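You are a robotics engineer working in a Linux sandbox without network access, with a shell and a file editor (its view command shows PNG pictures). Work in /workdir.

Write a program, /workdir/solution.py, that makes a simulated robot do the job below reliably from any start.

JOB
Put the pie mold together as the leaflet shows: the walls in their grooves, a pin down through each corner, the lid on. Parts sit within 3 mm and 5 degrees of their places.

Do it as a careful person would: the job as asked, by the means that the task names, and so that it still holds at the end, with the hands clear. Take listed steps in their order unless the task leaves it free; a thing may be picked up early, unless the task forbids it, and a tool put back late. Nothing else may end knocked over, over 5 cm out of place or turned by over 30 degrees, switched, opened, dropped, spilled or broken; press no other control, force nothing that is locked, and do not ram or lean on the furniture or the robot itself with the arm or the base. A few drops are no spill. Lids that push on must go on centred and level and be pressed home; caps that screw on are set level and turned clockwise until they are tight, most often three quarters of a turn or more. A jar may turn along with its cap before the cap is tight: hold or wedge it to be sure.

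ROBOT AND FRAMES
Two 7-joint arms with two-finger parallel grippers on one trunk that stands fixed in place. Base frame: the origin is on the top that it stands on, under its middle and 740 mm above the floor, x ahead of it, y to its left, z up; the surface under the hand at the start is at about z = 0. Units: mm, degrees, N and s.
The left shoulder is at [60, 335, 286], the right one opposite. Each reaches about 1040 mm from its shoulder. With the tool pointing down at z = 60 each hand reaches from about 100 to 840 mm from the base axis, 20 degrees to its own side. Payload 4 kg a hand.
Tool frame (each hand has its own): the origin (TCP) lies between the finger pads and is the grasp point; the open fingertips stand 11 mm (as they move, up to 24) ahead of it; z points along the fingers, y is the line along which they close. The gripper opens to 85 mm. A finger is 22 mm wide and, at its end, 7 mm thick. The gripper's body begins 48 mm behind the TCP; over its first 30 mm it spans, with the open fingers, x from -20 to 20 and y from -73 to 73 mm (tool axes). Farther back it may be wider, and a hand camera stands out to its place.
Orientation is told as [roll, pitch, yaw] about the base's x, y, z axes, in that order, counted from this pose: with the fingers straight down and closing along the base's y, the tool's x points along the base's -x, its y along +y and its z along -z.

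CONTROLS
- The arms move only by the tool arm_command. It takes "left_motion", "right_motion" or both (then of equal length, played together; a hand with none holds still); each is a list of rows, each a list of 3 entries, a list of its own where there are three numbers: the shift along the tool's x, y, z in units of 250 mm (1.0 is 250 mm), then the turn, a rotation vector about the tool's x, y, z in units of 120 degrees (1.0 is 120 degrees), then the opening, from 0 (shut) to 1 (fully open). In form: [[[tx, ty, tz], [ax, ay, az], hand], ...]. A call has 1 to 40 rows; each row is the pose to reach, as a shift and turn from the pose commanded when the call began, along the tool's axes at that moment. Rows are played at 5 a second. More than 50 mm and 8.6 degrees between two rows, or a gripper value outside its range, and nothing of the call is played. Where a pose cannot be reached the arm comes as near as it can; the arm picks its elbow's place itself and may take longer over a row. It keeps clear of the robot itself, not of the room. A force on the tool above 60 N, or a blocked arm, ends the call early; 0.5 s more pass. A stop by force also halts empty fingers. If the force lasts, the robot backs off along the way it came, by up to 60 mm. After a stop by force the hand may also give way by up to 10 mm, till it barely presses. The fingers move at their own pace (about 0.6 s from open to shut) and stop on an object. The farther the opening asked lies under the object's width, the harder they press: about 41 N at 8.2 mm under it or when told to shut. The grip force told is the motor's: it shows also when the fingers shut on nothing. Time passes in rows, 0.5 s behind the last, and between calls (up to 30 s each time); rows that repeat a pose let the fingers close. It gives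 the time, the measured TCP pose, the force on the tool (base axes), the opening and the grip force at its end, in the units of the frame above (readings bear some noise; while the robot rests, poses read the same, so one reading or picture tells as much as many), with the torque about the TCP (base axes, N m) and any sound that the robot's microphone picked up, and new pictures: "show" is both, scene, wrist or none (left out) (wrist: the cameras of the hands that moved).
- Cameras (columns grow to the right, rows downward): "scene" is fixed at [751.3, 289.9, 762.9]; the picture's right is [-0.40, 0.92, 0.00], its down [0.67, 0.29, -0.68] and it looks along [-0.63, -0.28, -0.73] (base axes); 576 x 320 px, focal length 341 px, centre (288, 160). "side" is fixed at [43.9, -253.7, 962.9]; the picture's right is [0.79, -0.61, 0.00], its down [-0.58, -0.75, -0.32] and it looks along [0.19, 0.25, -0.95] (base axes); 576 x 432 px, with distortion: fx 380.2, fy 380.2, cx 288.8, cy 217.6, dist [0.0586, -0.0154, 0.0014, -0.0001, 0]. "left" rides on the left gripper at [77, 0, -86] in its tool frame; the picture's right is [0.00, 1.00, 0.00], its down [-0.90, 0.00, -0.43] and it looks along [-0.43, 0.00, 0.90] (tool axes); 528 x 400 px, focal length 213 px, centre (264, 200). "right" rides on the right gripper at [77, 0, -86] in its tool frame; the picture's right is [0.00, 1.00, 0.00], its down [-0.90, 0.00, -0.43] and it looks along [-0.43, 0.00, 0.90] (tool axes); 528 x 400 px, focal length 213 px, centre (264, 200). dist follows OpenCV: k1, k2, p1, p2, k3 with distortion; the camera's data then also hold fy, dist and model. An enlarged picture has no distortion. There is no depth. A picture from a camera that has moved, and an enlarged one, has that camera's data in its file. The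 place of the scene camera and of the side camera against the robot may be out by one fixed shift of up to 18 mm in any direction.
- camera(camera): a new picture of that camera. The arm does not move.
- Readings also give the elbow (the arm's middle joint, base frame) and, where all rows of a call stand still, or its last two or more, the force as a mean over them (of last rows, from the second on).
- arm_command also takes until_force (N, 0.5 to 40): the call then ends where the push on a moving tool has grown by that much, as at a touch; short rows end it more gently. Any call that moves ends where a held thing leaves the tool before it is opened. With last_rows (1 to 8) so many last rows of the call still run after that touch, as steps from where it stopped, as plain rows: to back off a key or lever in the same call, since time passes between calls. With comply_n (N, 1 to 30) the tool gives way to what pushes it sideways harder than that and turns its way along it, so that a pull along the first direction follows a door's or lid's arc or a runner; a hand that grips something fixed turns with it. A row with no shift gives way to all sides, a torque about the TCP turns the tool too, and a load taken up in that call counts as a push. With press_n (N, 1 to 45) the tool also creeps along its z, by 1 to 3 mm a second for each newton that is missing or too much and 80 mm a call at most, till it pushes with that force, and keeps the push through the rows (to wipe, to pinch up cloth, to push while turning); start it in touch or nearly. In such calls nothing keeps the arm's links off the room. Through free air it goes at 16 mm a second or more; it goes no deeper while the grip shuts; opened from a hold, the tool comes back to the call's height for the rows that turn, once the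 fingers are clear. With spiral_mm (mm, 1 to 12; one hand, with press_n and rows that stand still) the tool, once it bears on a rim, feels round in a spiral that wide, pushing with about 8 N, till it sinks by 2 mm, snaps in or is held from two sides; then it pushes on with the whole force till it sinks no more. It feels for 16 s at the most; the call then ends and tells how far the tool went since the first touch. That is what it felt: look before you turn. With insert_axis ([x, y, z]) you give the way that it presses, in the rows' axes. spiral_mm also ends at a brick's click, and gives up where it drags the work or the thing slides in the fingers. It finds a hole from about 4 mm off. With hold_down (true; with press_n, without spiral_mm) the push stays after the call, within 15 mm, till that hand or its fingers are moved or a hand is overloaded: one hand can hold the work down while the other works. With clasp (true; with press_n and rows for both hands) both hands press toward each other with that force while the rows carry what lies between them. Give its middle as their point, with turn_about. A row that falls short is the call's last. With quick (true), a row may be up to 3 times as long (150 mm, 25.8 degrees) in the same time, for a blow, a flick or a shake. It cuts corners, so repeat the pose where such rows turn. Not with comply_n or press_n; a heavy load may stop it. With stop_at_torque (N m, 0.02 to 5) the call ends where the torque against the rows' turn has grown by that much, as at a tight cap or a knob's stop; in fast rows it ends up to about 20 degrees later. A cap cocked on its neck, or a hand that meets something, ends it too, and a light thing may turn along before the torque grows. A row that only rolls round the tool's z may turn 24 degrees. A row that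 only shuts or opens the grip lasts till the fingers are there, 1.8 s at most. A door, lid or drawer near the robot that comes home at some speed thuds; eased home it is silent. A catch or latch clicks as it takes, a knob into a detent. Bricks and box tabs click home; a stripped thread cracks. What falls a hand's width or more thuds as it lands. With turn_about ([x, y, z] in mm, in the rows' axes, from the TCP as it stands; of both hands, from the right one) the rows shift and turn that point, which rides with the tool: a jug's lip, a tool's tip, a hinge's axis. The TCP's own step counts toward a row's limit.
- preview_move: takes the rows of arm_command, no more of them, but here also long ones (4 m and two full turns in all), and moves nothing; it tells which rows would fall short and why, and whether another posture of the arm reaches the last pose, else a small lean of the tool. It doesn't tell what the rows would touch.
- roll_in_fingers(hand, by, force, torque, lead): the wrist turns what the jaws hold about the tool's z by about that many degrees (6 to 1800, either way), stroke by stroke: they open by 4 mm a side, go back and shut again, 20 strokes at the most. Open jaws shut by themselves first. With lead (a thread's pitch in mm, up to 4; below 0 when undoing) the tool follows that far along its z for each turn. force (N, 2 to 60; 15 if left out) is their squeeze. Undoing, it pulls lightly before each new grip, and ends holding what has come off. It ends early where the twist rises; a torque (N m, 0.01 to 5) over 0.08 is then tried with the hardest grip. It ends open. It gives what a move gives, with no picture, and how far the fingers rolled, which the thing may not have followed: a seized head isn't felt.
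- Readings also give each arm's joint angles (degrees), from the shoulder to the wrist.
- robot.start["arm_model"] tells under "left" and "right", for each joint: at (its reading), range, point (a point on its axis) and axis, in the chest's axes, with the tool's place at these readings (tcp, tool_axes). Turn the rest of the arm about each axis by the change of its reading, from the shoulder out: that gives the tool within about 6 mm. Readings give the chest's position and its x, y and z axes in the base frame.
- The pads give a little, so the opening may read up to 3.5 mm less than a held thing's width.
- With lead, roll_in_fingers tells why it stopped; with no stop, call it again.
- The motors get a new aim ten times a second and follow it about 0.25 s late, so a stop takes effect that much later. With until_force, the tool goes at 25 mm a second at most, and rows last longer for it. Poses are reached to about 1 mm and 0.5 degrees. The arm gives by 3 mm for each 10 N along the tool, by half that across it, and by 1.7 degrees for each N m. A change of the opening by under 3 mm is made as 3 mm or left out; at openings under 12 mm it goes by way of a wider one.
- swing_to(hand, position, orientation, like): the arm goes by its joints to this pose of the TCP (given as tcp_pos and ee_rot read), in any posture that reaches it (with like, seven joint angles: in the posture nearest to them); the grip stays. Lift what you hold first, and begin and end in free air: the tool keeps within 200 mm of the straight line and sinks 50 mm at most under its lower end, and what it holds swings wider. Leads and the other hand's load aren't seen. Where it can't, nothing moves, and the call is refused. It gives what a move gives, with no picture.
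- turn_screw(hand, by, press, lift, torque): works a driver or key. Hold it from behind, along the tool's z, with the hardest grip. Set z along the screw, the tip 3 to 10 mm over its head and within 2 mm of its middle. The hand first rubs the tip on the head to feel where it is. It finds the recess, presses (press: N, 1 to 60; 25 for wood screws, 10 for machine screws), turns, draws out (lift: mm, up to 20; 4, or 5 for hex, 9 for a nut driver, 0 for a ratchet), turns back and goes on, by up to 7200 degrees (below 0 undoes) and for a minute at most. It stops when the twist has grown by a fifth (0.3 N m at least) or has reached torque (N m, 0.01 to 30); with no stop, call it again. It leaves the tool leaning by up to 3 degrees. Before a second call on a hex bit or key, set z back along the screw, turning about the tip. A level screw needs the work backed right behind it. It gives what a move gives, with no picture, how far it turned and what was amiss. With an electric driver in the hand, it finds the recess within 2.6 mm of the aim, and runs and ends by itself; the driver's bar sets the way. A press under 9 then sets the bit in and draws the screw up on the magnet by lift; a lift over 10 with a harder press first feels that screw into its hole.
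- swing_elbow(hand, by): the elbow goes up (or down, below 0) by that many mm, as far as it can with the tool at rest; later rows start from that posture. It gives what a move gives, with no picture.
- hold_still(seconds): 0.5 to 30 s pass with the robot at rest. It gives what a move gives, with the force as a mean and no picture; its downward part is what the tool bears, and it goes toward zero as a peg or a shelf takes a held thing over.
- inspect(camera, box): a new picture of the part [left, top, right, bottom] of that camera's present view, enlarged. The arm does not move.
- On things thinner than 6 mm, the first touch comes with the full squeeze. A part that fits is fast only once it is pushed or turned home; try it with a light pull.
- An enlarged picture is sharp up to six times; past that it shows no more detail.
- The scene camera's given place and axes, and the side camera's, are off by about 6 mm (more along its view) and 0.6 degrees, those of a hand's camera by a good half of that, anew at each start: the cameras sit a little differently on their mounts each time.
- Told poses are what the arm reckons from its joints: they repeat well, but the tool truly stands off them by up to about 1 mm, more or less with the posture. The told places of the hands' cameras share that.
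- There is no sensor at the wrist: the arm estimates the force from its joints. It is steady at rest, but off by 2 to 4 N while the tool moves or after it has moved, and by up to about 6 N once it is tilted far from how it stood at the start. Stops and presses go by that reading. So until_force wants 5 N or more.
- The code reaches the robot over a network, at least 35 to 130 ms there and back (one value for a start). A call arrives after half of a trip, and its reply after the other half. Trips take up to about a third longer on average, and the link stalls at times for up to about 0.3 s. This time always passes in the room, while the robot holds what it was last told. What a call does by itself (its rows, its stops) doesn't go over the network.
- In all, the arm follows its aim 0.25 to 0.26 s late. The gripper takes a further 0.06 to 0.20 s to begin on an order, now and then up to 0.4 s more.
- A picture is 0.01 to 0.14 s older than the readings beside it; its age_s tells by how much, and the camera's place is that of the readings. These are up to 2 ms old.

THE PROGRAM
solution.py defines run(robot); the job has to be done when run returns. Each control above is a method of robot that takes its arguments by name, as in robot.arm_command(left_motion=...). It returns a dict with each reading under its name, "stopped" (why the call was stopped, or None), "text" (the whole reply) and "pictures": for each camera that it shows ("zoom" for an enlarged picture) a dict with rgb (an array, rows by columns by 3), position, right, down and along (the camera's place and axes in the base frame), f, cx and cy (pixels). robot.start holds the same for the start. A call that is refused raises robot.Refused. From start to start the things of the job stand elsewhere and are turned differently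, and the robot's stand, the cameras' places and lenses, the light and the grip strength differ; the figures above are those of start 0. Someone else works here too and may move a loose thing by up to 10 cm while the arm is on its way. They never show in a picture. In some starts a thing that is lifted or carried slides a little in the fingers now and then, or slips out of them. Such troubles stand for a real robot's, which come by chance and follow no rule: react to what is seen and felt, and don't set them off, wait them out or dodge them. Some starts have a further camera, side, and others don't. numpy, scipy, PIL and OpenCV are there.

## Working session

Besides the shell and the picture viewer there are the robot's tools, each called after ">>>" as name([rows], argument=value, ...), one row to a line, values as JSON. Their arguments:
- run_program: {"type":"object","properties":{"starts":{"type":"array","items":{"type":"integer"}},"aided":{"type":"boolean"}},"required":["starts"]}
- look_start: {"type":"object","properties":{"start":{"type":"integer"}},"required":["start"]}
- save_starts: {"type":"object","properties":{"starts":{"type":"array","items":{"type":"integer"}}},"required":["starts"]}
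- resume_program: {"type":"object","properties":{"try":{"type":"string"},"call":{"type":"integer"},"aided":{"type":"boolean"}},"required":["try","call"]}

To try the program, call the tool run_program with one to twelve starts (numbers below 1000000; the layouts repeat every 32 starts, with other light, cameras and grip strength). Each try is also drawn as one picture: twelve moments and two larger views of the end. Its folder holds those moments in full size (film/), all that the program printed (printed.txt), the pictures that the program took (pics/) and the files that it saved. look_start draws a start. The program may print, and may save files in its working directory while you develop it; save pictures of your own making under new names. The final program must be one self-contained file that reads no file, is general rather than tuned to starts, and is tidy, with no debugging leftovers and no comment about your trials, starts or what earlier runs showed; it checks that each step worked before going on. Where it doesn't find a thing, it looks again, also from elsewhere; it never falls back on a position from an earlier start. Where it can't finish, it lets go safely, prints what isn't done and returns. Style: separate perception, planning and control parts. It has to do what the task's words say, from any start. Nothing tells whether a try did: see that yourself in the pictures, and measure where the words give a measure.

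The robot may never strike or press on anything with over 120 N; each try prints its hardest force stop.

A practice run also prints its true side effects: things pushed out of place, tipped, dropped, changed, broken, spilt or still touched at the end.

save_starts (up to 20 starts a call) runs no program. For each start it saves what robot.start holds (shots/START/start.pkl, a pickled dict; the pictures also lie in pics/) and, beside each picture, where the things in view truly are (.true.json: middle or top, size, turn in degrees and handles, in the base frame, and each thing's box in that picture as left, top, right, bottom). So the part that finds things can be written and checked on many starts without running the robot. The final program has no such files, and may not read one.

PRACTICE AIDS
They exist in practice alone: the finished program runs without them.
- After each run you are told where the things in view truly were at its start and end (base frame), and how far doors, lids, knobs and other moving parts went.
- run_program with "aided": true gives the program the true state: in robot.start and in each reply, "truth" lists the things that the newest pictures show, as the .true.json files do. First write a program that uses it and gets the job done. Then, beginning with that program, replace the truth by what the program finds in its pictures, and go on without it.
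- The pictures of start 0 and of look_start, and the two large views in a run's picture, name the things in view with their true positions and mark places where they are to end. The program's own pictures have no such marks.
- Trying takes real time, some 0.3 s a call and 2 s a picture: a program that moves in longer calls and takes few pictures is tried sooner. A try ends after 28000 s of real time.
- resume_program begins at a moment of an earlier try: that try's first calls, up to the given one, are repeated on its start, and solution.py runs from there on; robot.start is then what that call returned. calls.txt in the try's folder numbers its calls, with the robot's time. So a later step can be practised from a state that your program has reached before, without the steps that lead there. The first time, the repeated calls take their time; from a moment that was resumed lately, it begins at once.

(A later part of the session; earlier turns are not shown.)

```bash
cd /workdir && cat src/00_head.py src/10_geometry.py src/20_parts.py src/30_vision.py
```

```text
"""Puts the pie mold together: long walls, short walls, four corner pins, then the lid."""

import functools
import itertools

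import cv2
import numpy as np
from scipy.spatial.transform import Rotation


# ======================================================================================
# Geometry: poses are 4 x 4 matrices, lengths are mm, angles are degrees
# ======================================================================================

X, Y, Z = np.eye(3)
TOOL_DOWN = np.diag([-1.0, 1.0, -1.0])


def unit(v):
    v = np.asarray(v, float)
    return v / np.maximum(np.linalg.norm(v, axis=-1, keepdims=True), 1e-9)


def turn(axis, angle):
    return Rotation.from_rotvec(unit(axis) * angle, degrees=True).as_matrix()


def pose(position=(0, 0, 0), axes=np.eye(3)):
    matrix = np.eye(4)
    matrix[:3, :3], matrix[:3, 3] = axes, position
    return matrix


def inverse(matrix):
    axes = matrix[:3, :3].T
    return pose(-axes @ matrix[:3, 3], axes)


def apply(matrix, points):
    return np.asarray(points, float) @ matrix[:3, :3].T + matrix[:3, 3]


def shifted(matrix, shift):
    return pose(matrix[:3, 3] + shift, matrix[:3, :3])


def twisted(matrix, twist):
    """The pose after a shift and a turn about its own origin, both along the base's axes."""
    axes = Rotation.from_rotvec(twist[3:], degrees=True).as_matrix()
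    return pose(matrix[:3, 3] + twist[:3], axes @ matrix[:3, :3])


def twisted_about(matrix, twist, pivot):
    return twisted(pose(pivot), twist) @ shifted(matrix, -pivot)


def backed_off(tool, distance):
    return tool @ pose(-distance * Z)


def level(matrix):
    """The pose set flat on the table."""
    return pose(matrix[:3, 3] * [1, 1, 0], turn(Z, heading(matrix[:3, 0])))


def twist_between(first, second):
    spin = Rotation.from_matrix(second[:3, :3] @ first[:3, :3].T).as_rotvec(degrees=True)
    return np.concatenate([second[:3, 3] - first[:3, 3], spin])


def gap(first, second):
    """How far two poses are apart: (mm, degrees)."""
    twist = twist_between(first, second)
    return np.linalg.norm(twist[:3]), np.linalg.norm(twist[3:])


def angle_between(a, b):
    return np.degrees(np.arccos(np.clip(unit(a) @ unit(b), -1, 1)))


def heading(vector):
    return np.degrees(np.arctan2(vector[1], vector[0]))


def cross_matrix(v):
    return np.array([[0, -v[2], v[1]], [v[2], 0, -v[0]], [-v[1], v[0], 0]])


def carry_over(source, target):
    """The matrix that takes a twist about the point source to the same motion about target."""
    matrix = np.eye(6)
    matrix[:3, 3:] = -cross_matrix(target - source) * np.pi / 180
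    return matrix


class Shape:
    """A rigid thing made of boxes (x0, x1, y0, y1, z0, z1) and upright rods (x, y, radius, z0, z1).

    circles (x, y, radius, z, facing) and strokes (start, end, facing) are lines drawn on its faces.
    """

    def __init__(self, boxes=(), rods=(), circles=(), strokes=(), bevel=0.5, rod_bevels=None, spacing=3.0):
        boxes = np.array(boxes, float).reshape(-1, 3, 2)
        self.low, self.high = boxes.min(2), boxes.max(2)
        self.rods = np.array(rods, float).reshape(-1, 5)
        self.spacing = spacing
        rod_bevels = rod_bevels or [(0.0, 0.0)] * len(self.rods)
        edges = []
        for low, high in zip(self.low, self.high):
            edges += self._box_edges(low, high, bevel)
        for (x, y, radius, z0, z1), (lower, upper) in zip(self.rods, rod_bevels):
            edges += [self._circle(x, y, radius, z0, -1, lower), self._circle(x, y, radius, z1, 1, upper)]
        edges += [self._circle(*circle) for circle in circles]
        edges += [self._line(np.array(a, float), np.array(b, float), facing, facing, 0.0) for a, b, facing in strokes]
        edges = np.vstack(edges)
        self.bounds = np.array([edges[:, :3].min(0), edges[:, :3].max(0)])
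        self.skeleton = edges[:, :3]
        self.rod_bevels = rod_bevels
        self.edges = edges[self.distance(edges[:, :3] + 0.15 * (edges[:, 6:9] + edges[:, 9:12])) > 0.02]

    def _line(self, start, end, face_a, face_b, bevel):
        count = max(1, round(np.linalg.norm(end - start) / self.spacing))
        points = start + np.outer((np.arange(count) + 0.5) / count, end - start)
        rest = np.concatenate([unit(end - start), face_a, face_b, [bevel]])
        return np.hstack([points, np.tile(rest, (count, 1))])

    def _box_edges(self, low, high, bevel):
        lines = []
        for along in range(3):
            first, second = (along + 1) % 3, (along + 2) % 3
            for side_a, side_b in itertools.product((-1, 1), repeat=2):
                start = low.copy()
                start[first] = high[first] if side_a > 0 else low[first]
                start[second] = high[second] if side_b > 0 else low[second]
                end = start.copy()
                end[along] = high[along]
                lines.append(self._line(start, end, side_a * np.eye(3)[first], side_b * np.eye(3)[second], bevel))
        return lines

    def _circle(self, x, y, radius, z, facing, bevel=None):
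        count = max(12, round(3 * np.pi * radius / self.spacing))
        angles = (np.arange(count) + 0.5) * 2 * np.pi / count
        radial = np.stack([np.cos(angles), np.sin(angles), np.zeros(count)], 1)
        face = np.tile(facing * Z, (count, 1))
        return np.hstack([[x, y, z] + radius * radial, np.cross(Z, radial), face,
                          face if bevel is None else radial, np.full((count, 1), bevel or 0.0)])

    @property
    def centre(self):
        return self.bounds.mean(0)

    @property
    def radius(self):
        return np.linalg.norm(self.bounds[1] - self.bounds[0]) / 2

    def cloud(self):
        """Points all over the surface."""
        def span(start, end):
            return np.linspace(start, end, 2 + int((end - start) / (1.7 * self.spacing)))

        clouds = []
        for low, high in zip(self.low, self.high):
            grid = np.stack(np.meshgrid(*map(span, low, high)), -1).reshape(-1, 3)
            clouds.append(grid[((grid == low) | (grid == high)).any(1)])
        for x, y, radius, z0, z1 in self.rods:
            clouds += [self._circle(x, y, radius, z, 1)[:, :3] for z in span(z0, z1)]
        return np.vstack(clouds)

    def distance(self, points):
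        """How far points of the shape's own frame lie outside it (below 0 inside)."""
        points = points[:, None]
        out = np.maximum(self.low - points, points - self.high)
        to_boxes = np.linalg.norm(np.maximum(out, 0), axis=2) + np.minimum(out.max(2), 0)
        radial = np.linalg.norm(points[..., :2] - self.rods[:, :2], axis=2) - self.rods[:, 2]
        axial = np.maximum(self.rods[:, 3] - points[..., 2], points[..., 2] - self.rods[:, 4])
        to_rods = np.hypot(np.maximum(radial, 0), np.maximum(axial, 0)) + np.minimum(np.maximum(radial, axial), 0)
        return np.hstack([to_boxes, to_rods]).min(1, initial=1e3)

    def hides(self, points, eye):
        """Which of the points the shape hides from the eye (all in the shape's own frame)."""
        rays = eye - points
        rays = np.where(np.abs(rays) < 1e-6, 1e-6, rays)[:, None]
        points = points[:, None]
        a, b = (self.low - points) / rays, (self.high - points) / rays
        hidden = (np.maximum(np.minimum(a, b).max(2), 0) < np.minimum(np.maximum(a, b).min(2), 1)).any(1)
        offset = points[..., :2] - self.rods[:, :2]
        square = (rays[..., :2] ** 2).sum(2)
        middle = -(offset * rays[..., :2]).sum(2) / square
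        half = np.sqrt(np.maximum(middle ** 2 - ((offset ** 2).sum(2) - self.rods[:, 2] ** 2) / square, 0))
        a, b = (self.rods[:, 3] - points[..., 2]) / rays[..., 2], (self.rods[:, 4] - points[..., 2]) / rays[..., 2]
        enter = np.maximum(np.maximum(middle - half, np.minimum(a, b)), 0)
        leave = np.minimum(np.minimum(middle + half, np.maximum(a, b)), 1)
        return hidden | (enter < leave).any(1)

    def outline(self, eye):
        """The edges that the eye sees: points, their directions, and whether they are contours."""
        corner, along, face_a, face_b, bevel = np.split(self.edges, [3, 6, 9, 12], axis=1)
        sight = unit(eye - corner)
        front_a, front_b = (face_a * sight).sum(1) > 0.03, (face_b * sight).sum(1) > 0.03
        contour = front_a != front_b
        outward = unit(face_a + face_b)
        across = unit(np.cross(along, sight))
        across *= np.sign((across * outward).sum(1))[:, None]
        points = corner - bevel * (face_a + face_b) + bevel * np.where(contour[:, None], across, outward)
        keep = (front_a | front_b) & (np.abs((along * sight).sum(1)) < 0.97)
        found = [(points[keep], along[keep], contour[keep], (corner + 0.1 * outward)[keep])]
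        for (x, y, radius, z0, z1), (lower, upper) in zip(self.rods, self.rod_bevels):
            offset = eye[:2] - [x, y]
            if np.linalg.norm(offset) > max(radius + 1, 0.2 * abs(eye[2] - z1)):
                heights = np.arange(z0 + lower + 1, z1 - upper - 0.5, self.spacing / 1.5)
                for side in (-1, 1):
                    angle = np.arctan2(offset[1], offset[0]) + side * np.arccos(radius / np.linalg.norm(offset))
                    radial = np.array([np.cos(angle), np.sin(angle), 0])
                    line = [x, y, 0] + radius * radial + np.outer(heights, Z)
                    found.append((line, np.tile(Z, (len(line), 1)), np.ones(len(line), bool), line + 0.15 * radial))
        points, along, contour, probes = (np.concatenate(column) for column in zip(*found))
        seen = ~self.hides(probes, eye)
        return points[seen], along[seen], contour[seen]
# ======================================================================================
# The kit: shapes of the parts, and their places on the base
# ======================================================================================

WALL_HEIGHT, WALL_THICKNESS = 66.0, 2.5
GROOVE_FLOOR, BOARD_TOP = 4.0, 8.0
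CORNER = np.array([84.25, 44.25])
PIN_LENGTH, PIN_SHAFT, PIN_HEAD_MIDDLE, PIN_HEAD_WIDTH = 68.0, 50.0, 59.0, 13.5
LID_HEIGHT, LID_LIP, KNOB_WIDTH = 32.0, 7.0, 23.7


def wall_shape(plate, foot, knuckle, knuckle_low, chevrons):
    """Origin under the middle of the foot, x along the wall, y out of the mold, z up."""
    knuckle_high = knuckle_low + 19.8
    boxes = [(-foot, foot, -5.2, 5.2, 0, 3.1), (-plate, plate, -1.27, 1.27, 3.1, WALL_HEIGHT - 0.25)]
    rods, circles, strokes = [], [], []
    for end in (-1, 1):
        boxes.append((end * (knuckle - 25.7), end * (knuckle - 5.5), 3, 6, knuckle_low + 1.9, knuckle_high - 2.2))
        rods.append((end * knuckle, 8, 5.95, knuckle_low, knuckle_high))
        circles.append((end * knuckle, 8, 3.7, knuckle_high, 1))
    for x in 8.0 * np.arange(-chevrons, chevrons + 1):
        strokes += [((x - 3.4, 1.6, 33.8), (x + 4.4, 1.6, z), Y) for z in (11, 57.5)]
    shape = Shape(boxes, rods, circles, strokes, bevel=0.45)
    shape.half_plate, shape.knuckle_top = plate, np.array([knuckle, 8, knuckle_high])
    return shape


def base_shape():
    boxes = [(-87.5, 87.5, -47.5, 47.5, 0, GROOVE_FLOOR), (-70.2, 70.2, -29.8, 29.8, GROOVE_FLOOR, 8)]
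    for side in (-1, 1):
        boxes += [(-87.5, 87.5, side * 42.7, side * 47.5, GROOVE_FLOOR, 8),
                  (side * 82.7, side * 87.5, -42.7, 42.7, GROOVE_FLOOR, 8)]
        boxes += [(side * 70.6, side * 82.7, end * 30.6, end * 42.7, GROOVE_FLOOR, 8) for end in (-1, 1)]
    return Shape(boxes, bevel=0.8, spacing=4.0)


LONG_WALL = wall_shape(74.1, 69.7, CORNER[0], 26.0, 6)
SHORT_WALL = wall_shape(37.7, 29.7, CORNER[1], 46.2, 1)
BASE = base_shape()
LID = Shape([(-78.2, 78.2, -38.2, 38.2, LID_LIP, 9.5), (-74, 74, -34, 34, 0, LID_LIP)],
            [(0, 0, 6.5, 9.5, 17.9), (0, 0, KNOB_WIDTH / 2, 17.9, LID_HEIGHT)], bevel=0.6, rod_bevels=[(0, 0), (3, 3)])
PIN = Shape([], [(0, 0, 1.95, 4.0, 52), (0, 0, 6.6, 52, 66)], [(0, 0, 5.2, PIN_LENGTH, 1), (0, 0, 5.2, PIN_SHAFT, -1)], spacing=1.2)
PIN.bounds[0, 2] = 0
POINT_OUTLINE = np.array([(0, 0, 0.3), (1.3, 1.45, 6.7), (0.6, 1.9, 6.9), (0, 2, 7.3), (0, 2, 14)])
PIN_POINT = Shape(strokes=[(a * [1, side, 1], b * [1, side, 1], X) for side in (-1, 1) for a, b in zip(POINT_OUTLINE, POINT_OUTLINE[1:])], spacing=0.8)
KNUCKLE_MOUTH, SOCKET_MOUTH = (Shape(circles=[(0, 0, rim, 0, 1), (0, 0, 3.7, 0, 1), (0, 0, 2.6, -1.5, 1)], spacing=1.0) for rim in (5.95, 11))
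WALLS = (LONG_WALL, SHORT_WALL)
NAMES = {LONG_WALL: "long wall", SHORT_WALL: "short wall", PIN: "corner pin", LID: "lid"}

SOCKET_DEPTH = 26.0
SOCKET = Shape([], [(0, 0, 11, 0, SOCKET_DEPTH)], spacing=2.5)
LEAFLET = Shape([(-210, 210, -1.5, 1.5, 0, 297)], spacing=8.0)
EASEL = Shape([(-210, 210, 60, 195, 0, 100), (-210, 210, 110, 195, 100, 190)], spacing=12.0)
BACKDROP = Shape([(-420, 420, 235, 260, 0, 800)], spacing=20.0)


class Place:
    """Where a part belongs, in the frame of the mold's base; it may sit there turned by any of turns."""

    def __init__(self, shape, position, yaw=0.0, turns=(0,)):
        self.shape, self.pose, self.turns = shape, pose(position, turn(Z, yaw)), turns

    @property
    def footing(self):
        """The places that have to be filled before this one."""
        earlier = [place for place in PLACES[:PLACES.index(self)] if place.shape is not self.shape]
        return [place for place in earlier if self.shape is not PIN or place.pose[:2, 3] @ self.pose[:2, 3] > 0]


PLACES = [
    *(Place(LONG_WALL, (0, side * 36.25, GROOVE_FLOOR), 90 - 90 * side) for side in (1, -1)),
    *(Place(SHORT_WALL, (side * 76.25, 0, GROOVE_FLOOR), -90 * side) for side in (1, -1)),
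    *(Place(PIN, (*(CORNER * sides), GROOVE_FLOOR + SHORT_WALL.knuckle_top[2] - PIN_SHAFT), turns=range(0, 360, 30))
      for sides in itertools.product((1, -1), repeat=2)),
    Place(LID, (0, 0, GROOVE_FLOOR + WALL_HEIGHT - LID_LIP), turns=(0, 180)),
]
MOLD_ROOM = Shape([(-92, 92, -52, 52, 0, 200)], spacing=8.0)


def assembly(places):
    """The base with parts in these places, as one shape."""
    boxes, rods = [], []
    for shape, where in [(BASE, np.eye(4)), *((place.shape, place.pose) for place in places)]:
        boxes += list(np.dstack([apply(where, shape.low), apply(where, shape.high)]))
        rods += [(*apply(where, (x, y, 0))[:2], radius, z0 + where[2, 3], z1 + where[2, 3]) for x, y, radius, z0, z1 in shape.rods]
    return Shape(boxes, rods, bevel=0.6, spacing=4.0)


# ======================================================================================
# The robot's own shapes
# ======================================================================================

FULL_OPENING, WRIST_BACK = 85.0, 309.5
ARM_FOOT = Shape([], [(0, 0, 57, 0, 200), (0, 0, 66, 200, 340)], spacing=15.0)
TRUNK = Shape([(-40, 70, -30, 30, 0, 130)], [(0, 0, 52, 0, 130), (-10, 0, 32, 130, 900)], spacing=15.0)


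def open_fingers():
    """The lines that the hand's camera sees on the open fingers, in the tool frame."""
    lines = [((10.4, 44.6, -24), (10.4, 44.6, 7)), ((10.4, 49.75, -24), (10.4, 49.75, 7)), ((-12.2, 43.3, -15), (-12.2, 43.3, 4)),
             ((-5.6, 43.3, 12.5), (4.4, 43.3, 12.5)), *3 * [((10.4, 45.2, z), (10.4, 49.2, z)) for z in (-25.85, 8.55)]]
    return Shape(strokes=[(*(np.array(line) * [1, side, 1]), X) for line in lines for side in (1, -1)], spacing=1.0)


OPEN_FINGERS = open_fingers()


def fingertip(opening):
    """How far ahead of the TCP the fingers end; they swing forward as they shut."""
    return -32.7 + np.sqrt(57.15 ** 2 - (opening / 2 - 5) ** 2)


@functools.lru_cache(maxsize=None)
def hand_shape(opening):
    """Fingers, linkage, palm, cameras and wrist in the tool frame."""
    inner, tip = opening / 2, fingertip(opening)
    boxes = [(-20, 20, -42, 42, -95, -48), (-54, -26, -18, 18, -122, -78),
             (38, 101, -22, 22, -128, -97), (88, 101, -22, 22, -97, -80), (36, 86, -44, 44, -181, -122)]
    for side in (-1, 1):
        boxes += [(-11, 11, side * inner, side * (inner + 7), tip - 37.5, tip),
                  (-9, 9, side * (inner + 7), side * (inner + 13.5), tip - 37.5, tip - 6),
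                  (-19.5, 19.5, side * 0.85 * inner, side * (inner + 31), tip - 52, tip - 37.5),
                  (-19.5, 19.5, side * max(inner - 25, 0), side * (0.55 * inner + 50), tip - 70, tip - 52),
                  (-14, 14, side * 20, side * (0.25 * inner + 63), -92, tip - 70)]
    return Shape(boxes, [(0, 0, 39, -260, -95), (0, 0, 50, -WRIST_BACK - 45, -260)], spacing=7.0)
# ======================================================================================
# Perception: pictures, and fitting the shapes to their edges
# ======================================================================================

DIRECTIONS = 12


def direction_bin(vectors, slack=0.0):
    return np.round(np.arctan2(vectors[..., 1], vectors[..., 0]) * (DIRECTIONS / np.pi) + slack).astype(int) % DIRECTIONS


class Shot:
    """One place of a camera, with the hand that blocks its view; all the pictures taken from there share it."""

    def __init__(self, place, hand=()):
        self.pose, self.hand = place, list(hand)


class View:
    """One picture with its edges."""

    def __init__(self, picture, shot):
        self.rgb, self.shot = picture["rgb"], shot
        self.focal, self.middle = picture["f"], np.array([picture["cx"], picture["cy"]]) - 0.5
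        self.size = np.array(self.rgb.shape[1::-1])
        shade = cv2.GaussianBlur(np.log(self.rgb.astype(np.float32) + 14), (0, 0), 0.8)
        dx, dy = cv2.Scharr(shade, -1, 1, 0) / 32, cv2.Scharr(shade, -1, 0, 1) / 32
        # Edge energy with its direction as a doubled angle, so that the sign of the contrast drops out.
        energy = np.dstack([(dx * dx - dy * dy).mean(2), (2 * dx * dy).mean(2)])
        self.energy = cv2.GaussianBlur(energy, (0, 0), 0.5)
        self.grain = float(np.clip(np.percentile(np.linalg.norm(self.energy[::3, ::3], axis=2), 40) ** 0.5, 0.004, 0.016))

    def edgels(self):
        """The pixels on edges, and the directions of these edges."""
        strength = np.sqrt(np.linalg.norm(self.energy, axis=2))
        angle = np.arctan2(self.energy[..., 1], self.energy[..., 0]) / 2
        normals = np.dstack([np.cos(angle), np.sin(angle)])
        pixels = np.dstack(np.meshgrid(*map(np.arange, self.size))).astype(np.float32)
        beside = np.maximum(*(cv2.remap(strength, pixels + side * normals, None, cv2.INTER_LINEAR) for side in (-1, 1)))
        ridge = (strength >= 0.97 * beside) & (strength > np.clip(6 * self.grain, 0.04, 0.06)) & self.contains(pixels)
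        return pixels[ridge], normals[ridge][:, ::-1] * [-1, 1]

    def chamfer(self):
        """For each direction and pixel: how far away the nearest such edge is, in quarters of a pixel."""
        pixels, tangents = self.edgels
        maps = np.ones((DIRECTIONS, *self.size[::-1]), np.uint8)
        for slack in (-0.4, 0.4):
            maps[direction_bin(tangents, slack), pixels[:, 1].astype(int), pixels[:, 0].astype(int)] = 0
        return np.array([np.minimum(4 * cv2.distanceTransform(layer, cv2.DIST_L2, 3), 255) for layer in maps], np.uint8)

    def brass(self):
        """The pixels that are far yellower than the wood."""
        shade = np.log(cv2.GaussianBlur(self.rgb.astype(np.float32), (0, 0), 0.8) + 14)
        yellow = (shade[..., 0] + shade[..., 1]) / 2 - shade[..., 2]
        mask = (yellow > max(np.percentile(yellow, 65), 0.25) + 0.33) & (shade[..., 0] - shade[..., 1] < 0.6 * yellow)
        return cv2.morphologyEx(mask.astype(np.uint8), cv2.MORPH_CLOSE, np.ones((3, 3))) > 0

    @staticmethod
    def told_pose(picture):
        axes = np.stack([picture["right"], picture["down"], picture["along"]], 1)
        return pose(picture["position"], Rotation.from_matrix(axes).as_matrix())

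    @property
    def eye(self):
        return self.shot.pose[:3, 3]

    def project(self, points):
        """Pixels and depths of points in the base frame."""
        local = apply(inverse(self.shot.pose), points)
        depth = np.maximum(local[..., 2], 1e-3)
        return self.middle + self.focal * local[..., :2] / depth[..., None], depth

    def contains(self, pixels, margin=2):
        return ((pixels > margin) & (pixels < self.size - 1 - margin)).all(-1)

    def rays(self, pixels):
        local = np.concatenate([(np.asarray(pixels) - self.middle) / self.focal, np.ones(np.shape(pixels)[:-1] + (1,))], -1)
        return local @ self.shot.pose[:3, :3].T

    def on_level(self, pixels, height):
        rays = self.rays(pixels)
        return self.eye + rays * ((height - self.eye[2]) / np.minimum(rays[..., 2:], -1e-3))

    def sees(self, points, others=()):
        """Which of the points are in the picture, and not behind the hand or the other bodies."""
        eye = self.eye
        pixels, depth = self.project(points)
        keep = self.contains(pixels) & (depth > 20)
        for other in [*others, *self.shot.hand]:
            if keep.any():
                lifted = points[keep] + 0.6 * unit(eye - points[keep])
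                keep[keep] = ~other.hides(lifted, eye)
        return keep

    def may_see(self, body):
        pixel, depth = self.project(body.centre)
        return depth > 1 and self.contains(pixel, -1.5 * self.focal * body.shape.radius / depth)

    def outline(self, body, others=()):
        """The body's edges that show here: points, pixels, their normals, depths and weights."""
        points, along, contour = body.shape.outline(apply(inverse(body.pose), self.eye))
        points, along = apply(body.pose, points), along @ body.pose[:3, :3].T
        keep = self.sees(points, [other for other in others if other is not body])
        points, along = points[keep], along[keep]
        pixels, depth = self.project(points)
        tangent = unit(self.project(points + 0.5 * along)[0] - pixels)
        return points, pixels, tangent[:, ::-1] * [-1, 1], depth, np.where(contour[keep], 1.0, 0.5)

    def edge_strength(self, pixels, normals):
        """How strong an edge runs through each pixel across its normal."""
        energy = cv2.remap(self.energy, pixels.astype(np.float32), None, cv2.INTER_LINEAR)
        doubled = np.stack([normals[..., 0] ** 2 - normals[..., 1] ** 2, 2 * normals[..., 0] * normals[..., 1]], -1)
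        return np.sqrt(np.maximum((energy * doubled).sum(-1), 0))

    def edge_offsets(self, pixels, normals, spread):
        """For each pixel: where along its normal an edge lies, within about spread, and how surely."""
        steps = np.arange(-np.ceil(2.5 * spread.max()) - 1, np.ceil(2.5 * spread.max()) + 1.1, 0.67)
        line = (pixels[:, None] + steps[:, None] * normals[:, None]).astype(np.float32)
        tangent = (normals[:, None, ::-1] * [-1.5, 1.5]).astype(np.float32)
        energy = sum(cv2.remap(self.energy, line + side * tangent, None, cv2.INTER_LINEAR) for side in (-1, 0, 1)) / 3
        doubled = np.stack([normals[:, 0] ** 2 - normals[:, 1] ** 2, 2 * normals[:, 0] * normals[:, 1]], 1)
        aligned = (energy * doubled[:, None]).sum(2)
        strength = np.sqrt(np.maximum(3 * aligned - 2 * np.linalg.norm(energy, axis=2), 0))
        before, here, after = strength[:, :-2], strength[:, 1:-1], strength[:, 2:]
        peak = (here > before) & (here >= after)
        offsets = steps[1:-1] + 0.335 * (before - after) / np.minimum(before - 2 * here + after, -1e-9) * peak
        weights = peak * here ** 3 / (here ** 3 + (2.5 * self.grain) ** 3) * np.exp(-0.5 * (offsets / spread[:, None]) ** 2)
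        best = weights.argmax(1)
        rows = np.arange(len(best))
        share = weights ** 2
        return (share * offsets).sum(1) / (share.sum(1) + 1e-12), weights[rows, best]


class Body:
    """A shape at a pose."""

    def __init__(self, shape, place):
        self.shape, self.pose, self.match = shape, place, 0.0

    @property
    def centre(self):
        return apply(self.pose, self.shape.centre)

    def hides(self, points, eye):
        centre, rays = self.centre - eye, points - eye
        share = np.clip(rays @ centre / (rays * rays).sum(1), 0, 1)
        hidden = np.linalg.norm(share[:, None] * rays - centre, axis=1) < self.shape.radius
        if hidden.any():
            back = inverse(self.pose)
            hidden[hidden] = self.shape.hides(apply(back, points[hidden]), apply(back, eye))
        return hidden

    @property
    def cloud(self):
        return apply(self.pose, self.shape.cloud)

    @property
    def corners(self):
        return apply(self.pose, list(itertools.product(*self.shape.bounds.T)))

    @property
    def lean(self):
        return angle_between(self.pose[:3, 2], Z)

    def clearance(self, points, enough=30.0):
        """How near the points come to the body (below 0 inside), up to enough."""
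        points = apply(inverse(self.pose), points)
        points = points[((points > self.shape.bounds[0] - enough) & (points < self.shape.bounds[1] + enough)).all(1)]
        return min(self.shape.distance(points).min(), enough) if len(points) else enough


class Belief:
    """Where a body is thought to be, and by how much (mm, degrees) that may be off along a frame's axes."""

    def __init__(self, anchor, spreads, frame=None):
        frame = pose(anchor[:3, 3]) if frame is None else frame
        self.anchor, self.pivot = anchor, frame[:3, 3]
        self.scatter = np.kron(np.eye(2), frame[:3, :3]) * np.asarray(spreads, float)

    def stiffness(self, point):
        """The inverse covariance of twists about the point."""
        root = np.linalg.inv(carry_over(self.pivot, point) @ self.scatter)
        return root.T @ root


def edge_evidence(view, body, others, reach, pivot):
    """Normal equations for a twist of the body about the pivot, from the edges within about reach (mm) of its outline."""
    points, pixels, normals, depth, weights = view.outline(body, others)
    if len(points) < 4:
        return np.zeros((6, 6)), np.zeros(6)
    scale = view.focal / depth
    spread = np.maximum(reach * scale, 0.9)
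    offsets, sure = view.edge_offsets(pixels, normals, spread)
    slope = -(normals * (pixels - view.middle)).sum(1, keepdims=True) / view.focal
    push = scale[:, None] * np.hstack([normals, slope]) @ view.shot.pose[:3, :3].T
    jacobian = np.hstack([push, np.cross(points - pivot, push) * np.pi / 180])
    trust = weights * sure / (0.5 ** 2 + (0.35 * scale) ** 2 + (0.5 * spread) ** 2) / 4
    return (jacobian.T * trust) @ jacobian, jacobian.T @ (trust * offsets)


def adjust(bodies, views, belief, reaches, others=(), trust_size=True):
    """Moves the bodies together until their outlines lie on the pictures' edges; the belief is about the first.

    Unless trust_size is set, how large a body looks tells nothing of its distance.
    """
    for reach in reaches:
        pivot = bodies[0].pose[:3, 3]
        matrix = belief.stiffness(pivot)
        vector = matrix @ twist_between(bodies[0].pose, belief.anchor)
        for view, body in itertools.product(views, bodies):
            if view.may_see(body):
                stiffness, pull = edge_evidence(view, body, others, reach, pivot)
                if not trust_size:
                    ray = np.concatenate([unit(belief.pivot - view.eye), np.zeros(3)])
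                    share = stiffness @ ray / (ray @ stiffness @ ray + 0.01)
                    stiffness, pull = stiffness - np.outer(share, stiffness @ ray), pull - share * (ray @ pull)
                matrix, vector = matrix + stiffness, vector + pull
        step = np.linalg.solve(matrix + 0.05 / (0.5 + reach) * np.eye(6), vector)
        for body in bodies:
            body.pose = twisted_about(body.pose, step, pivot)
```

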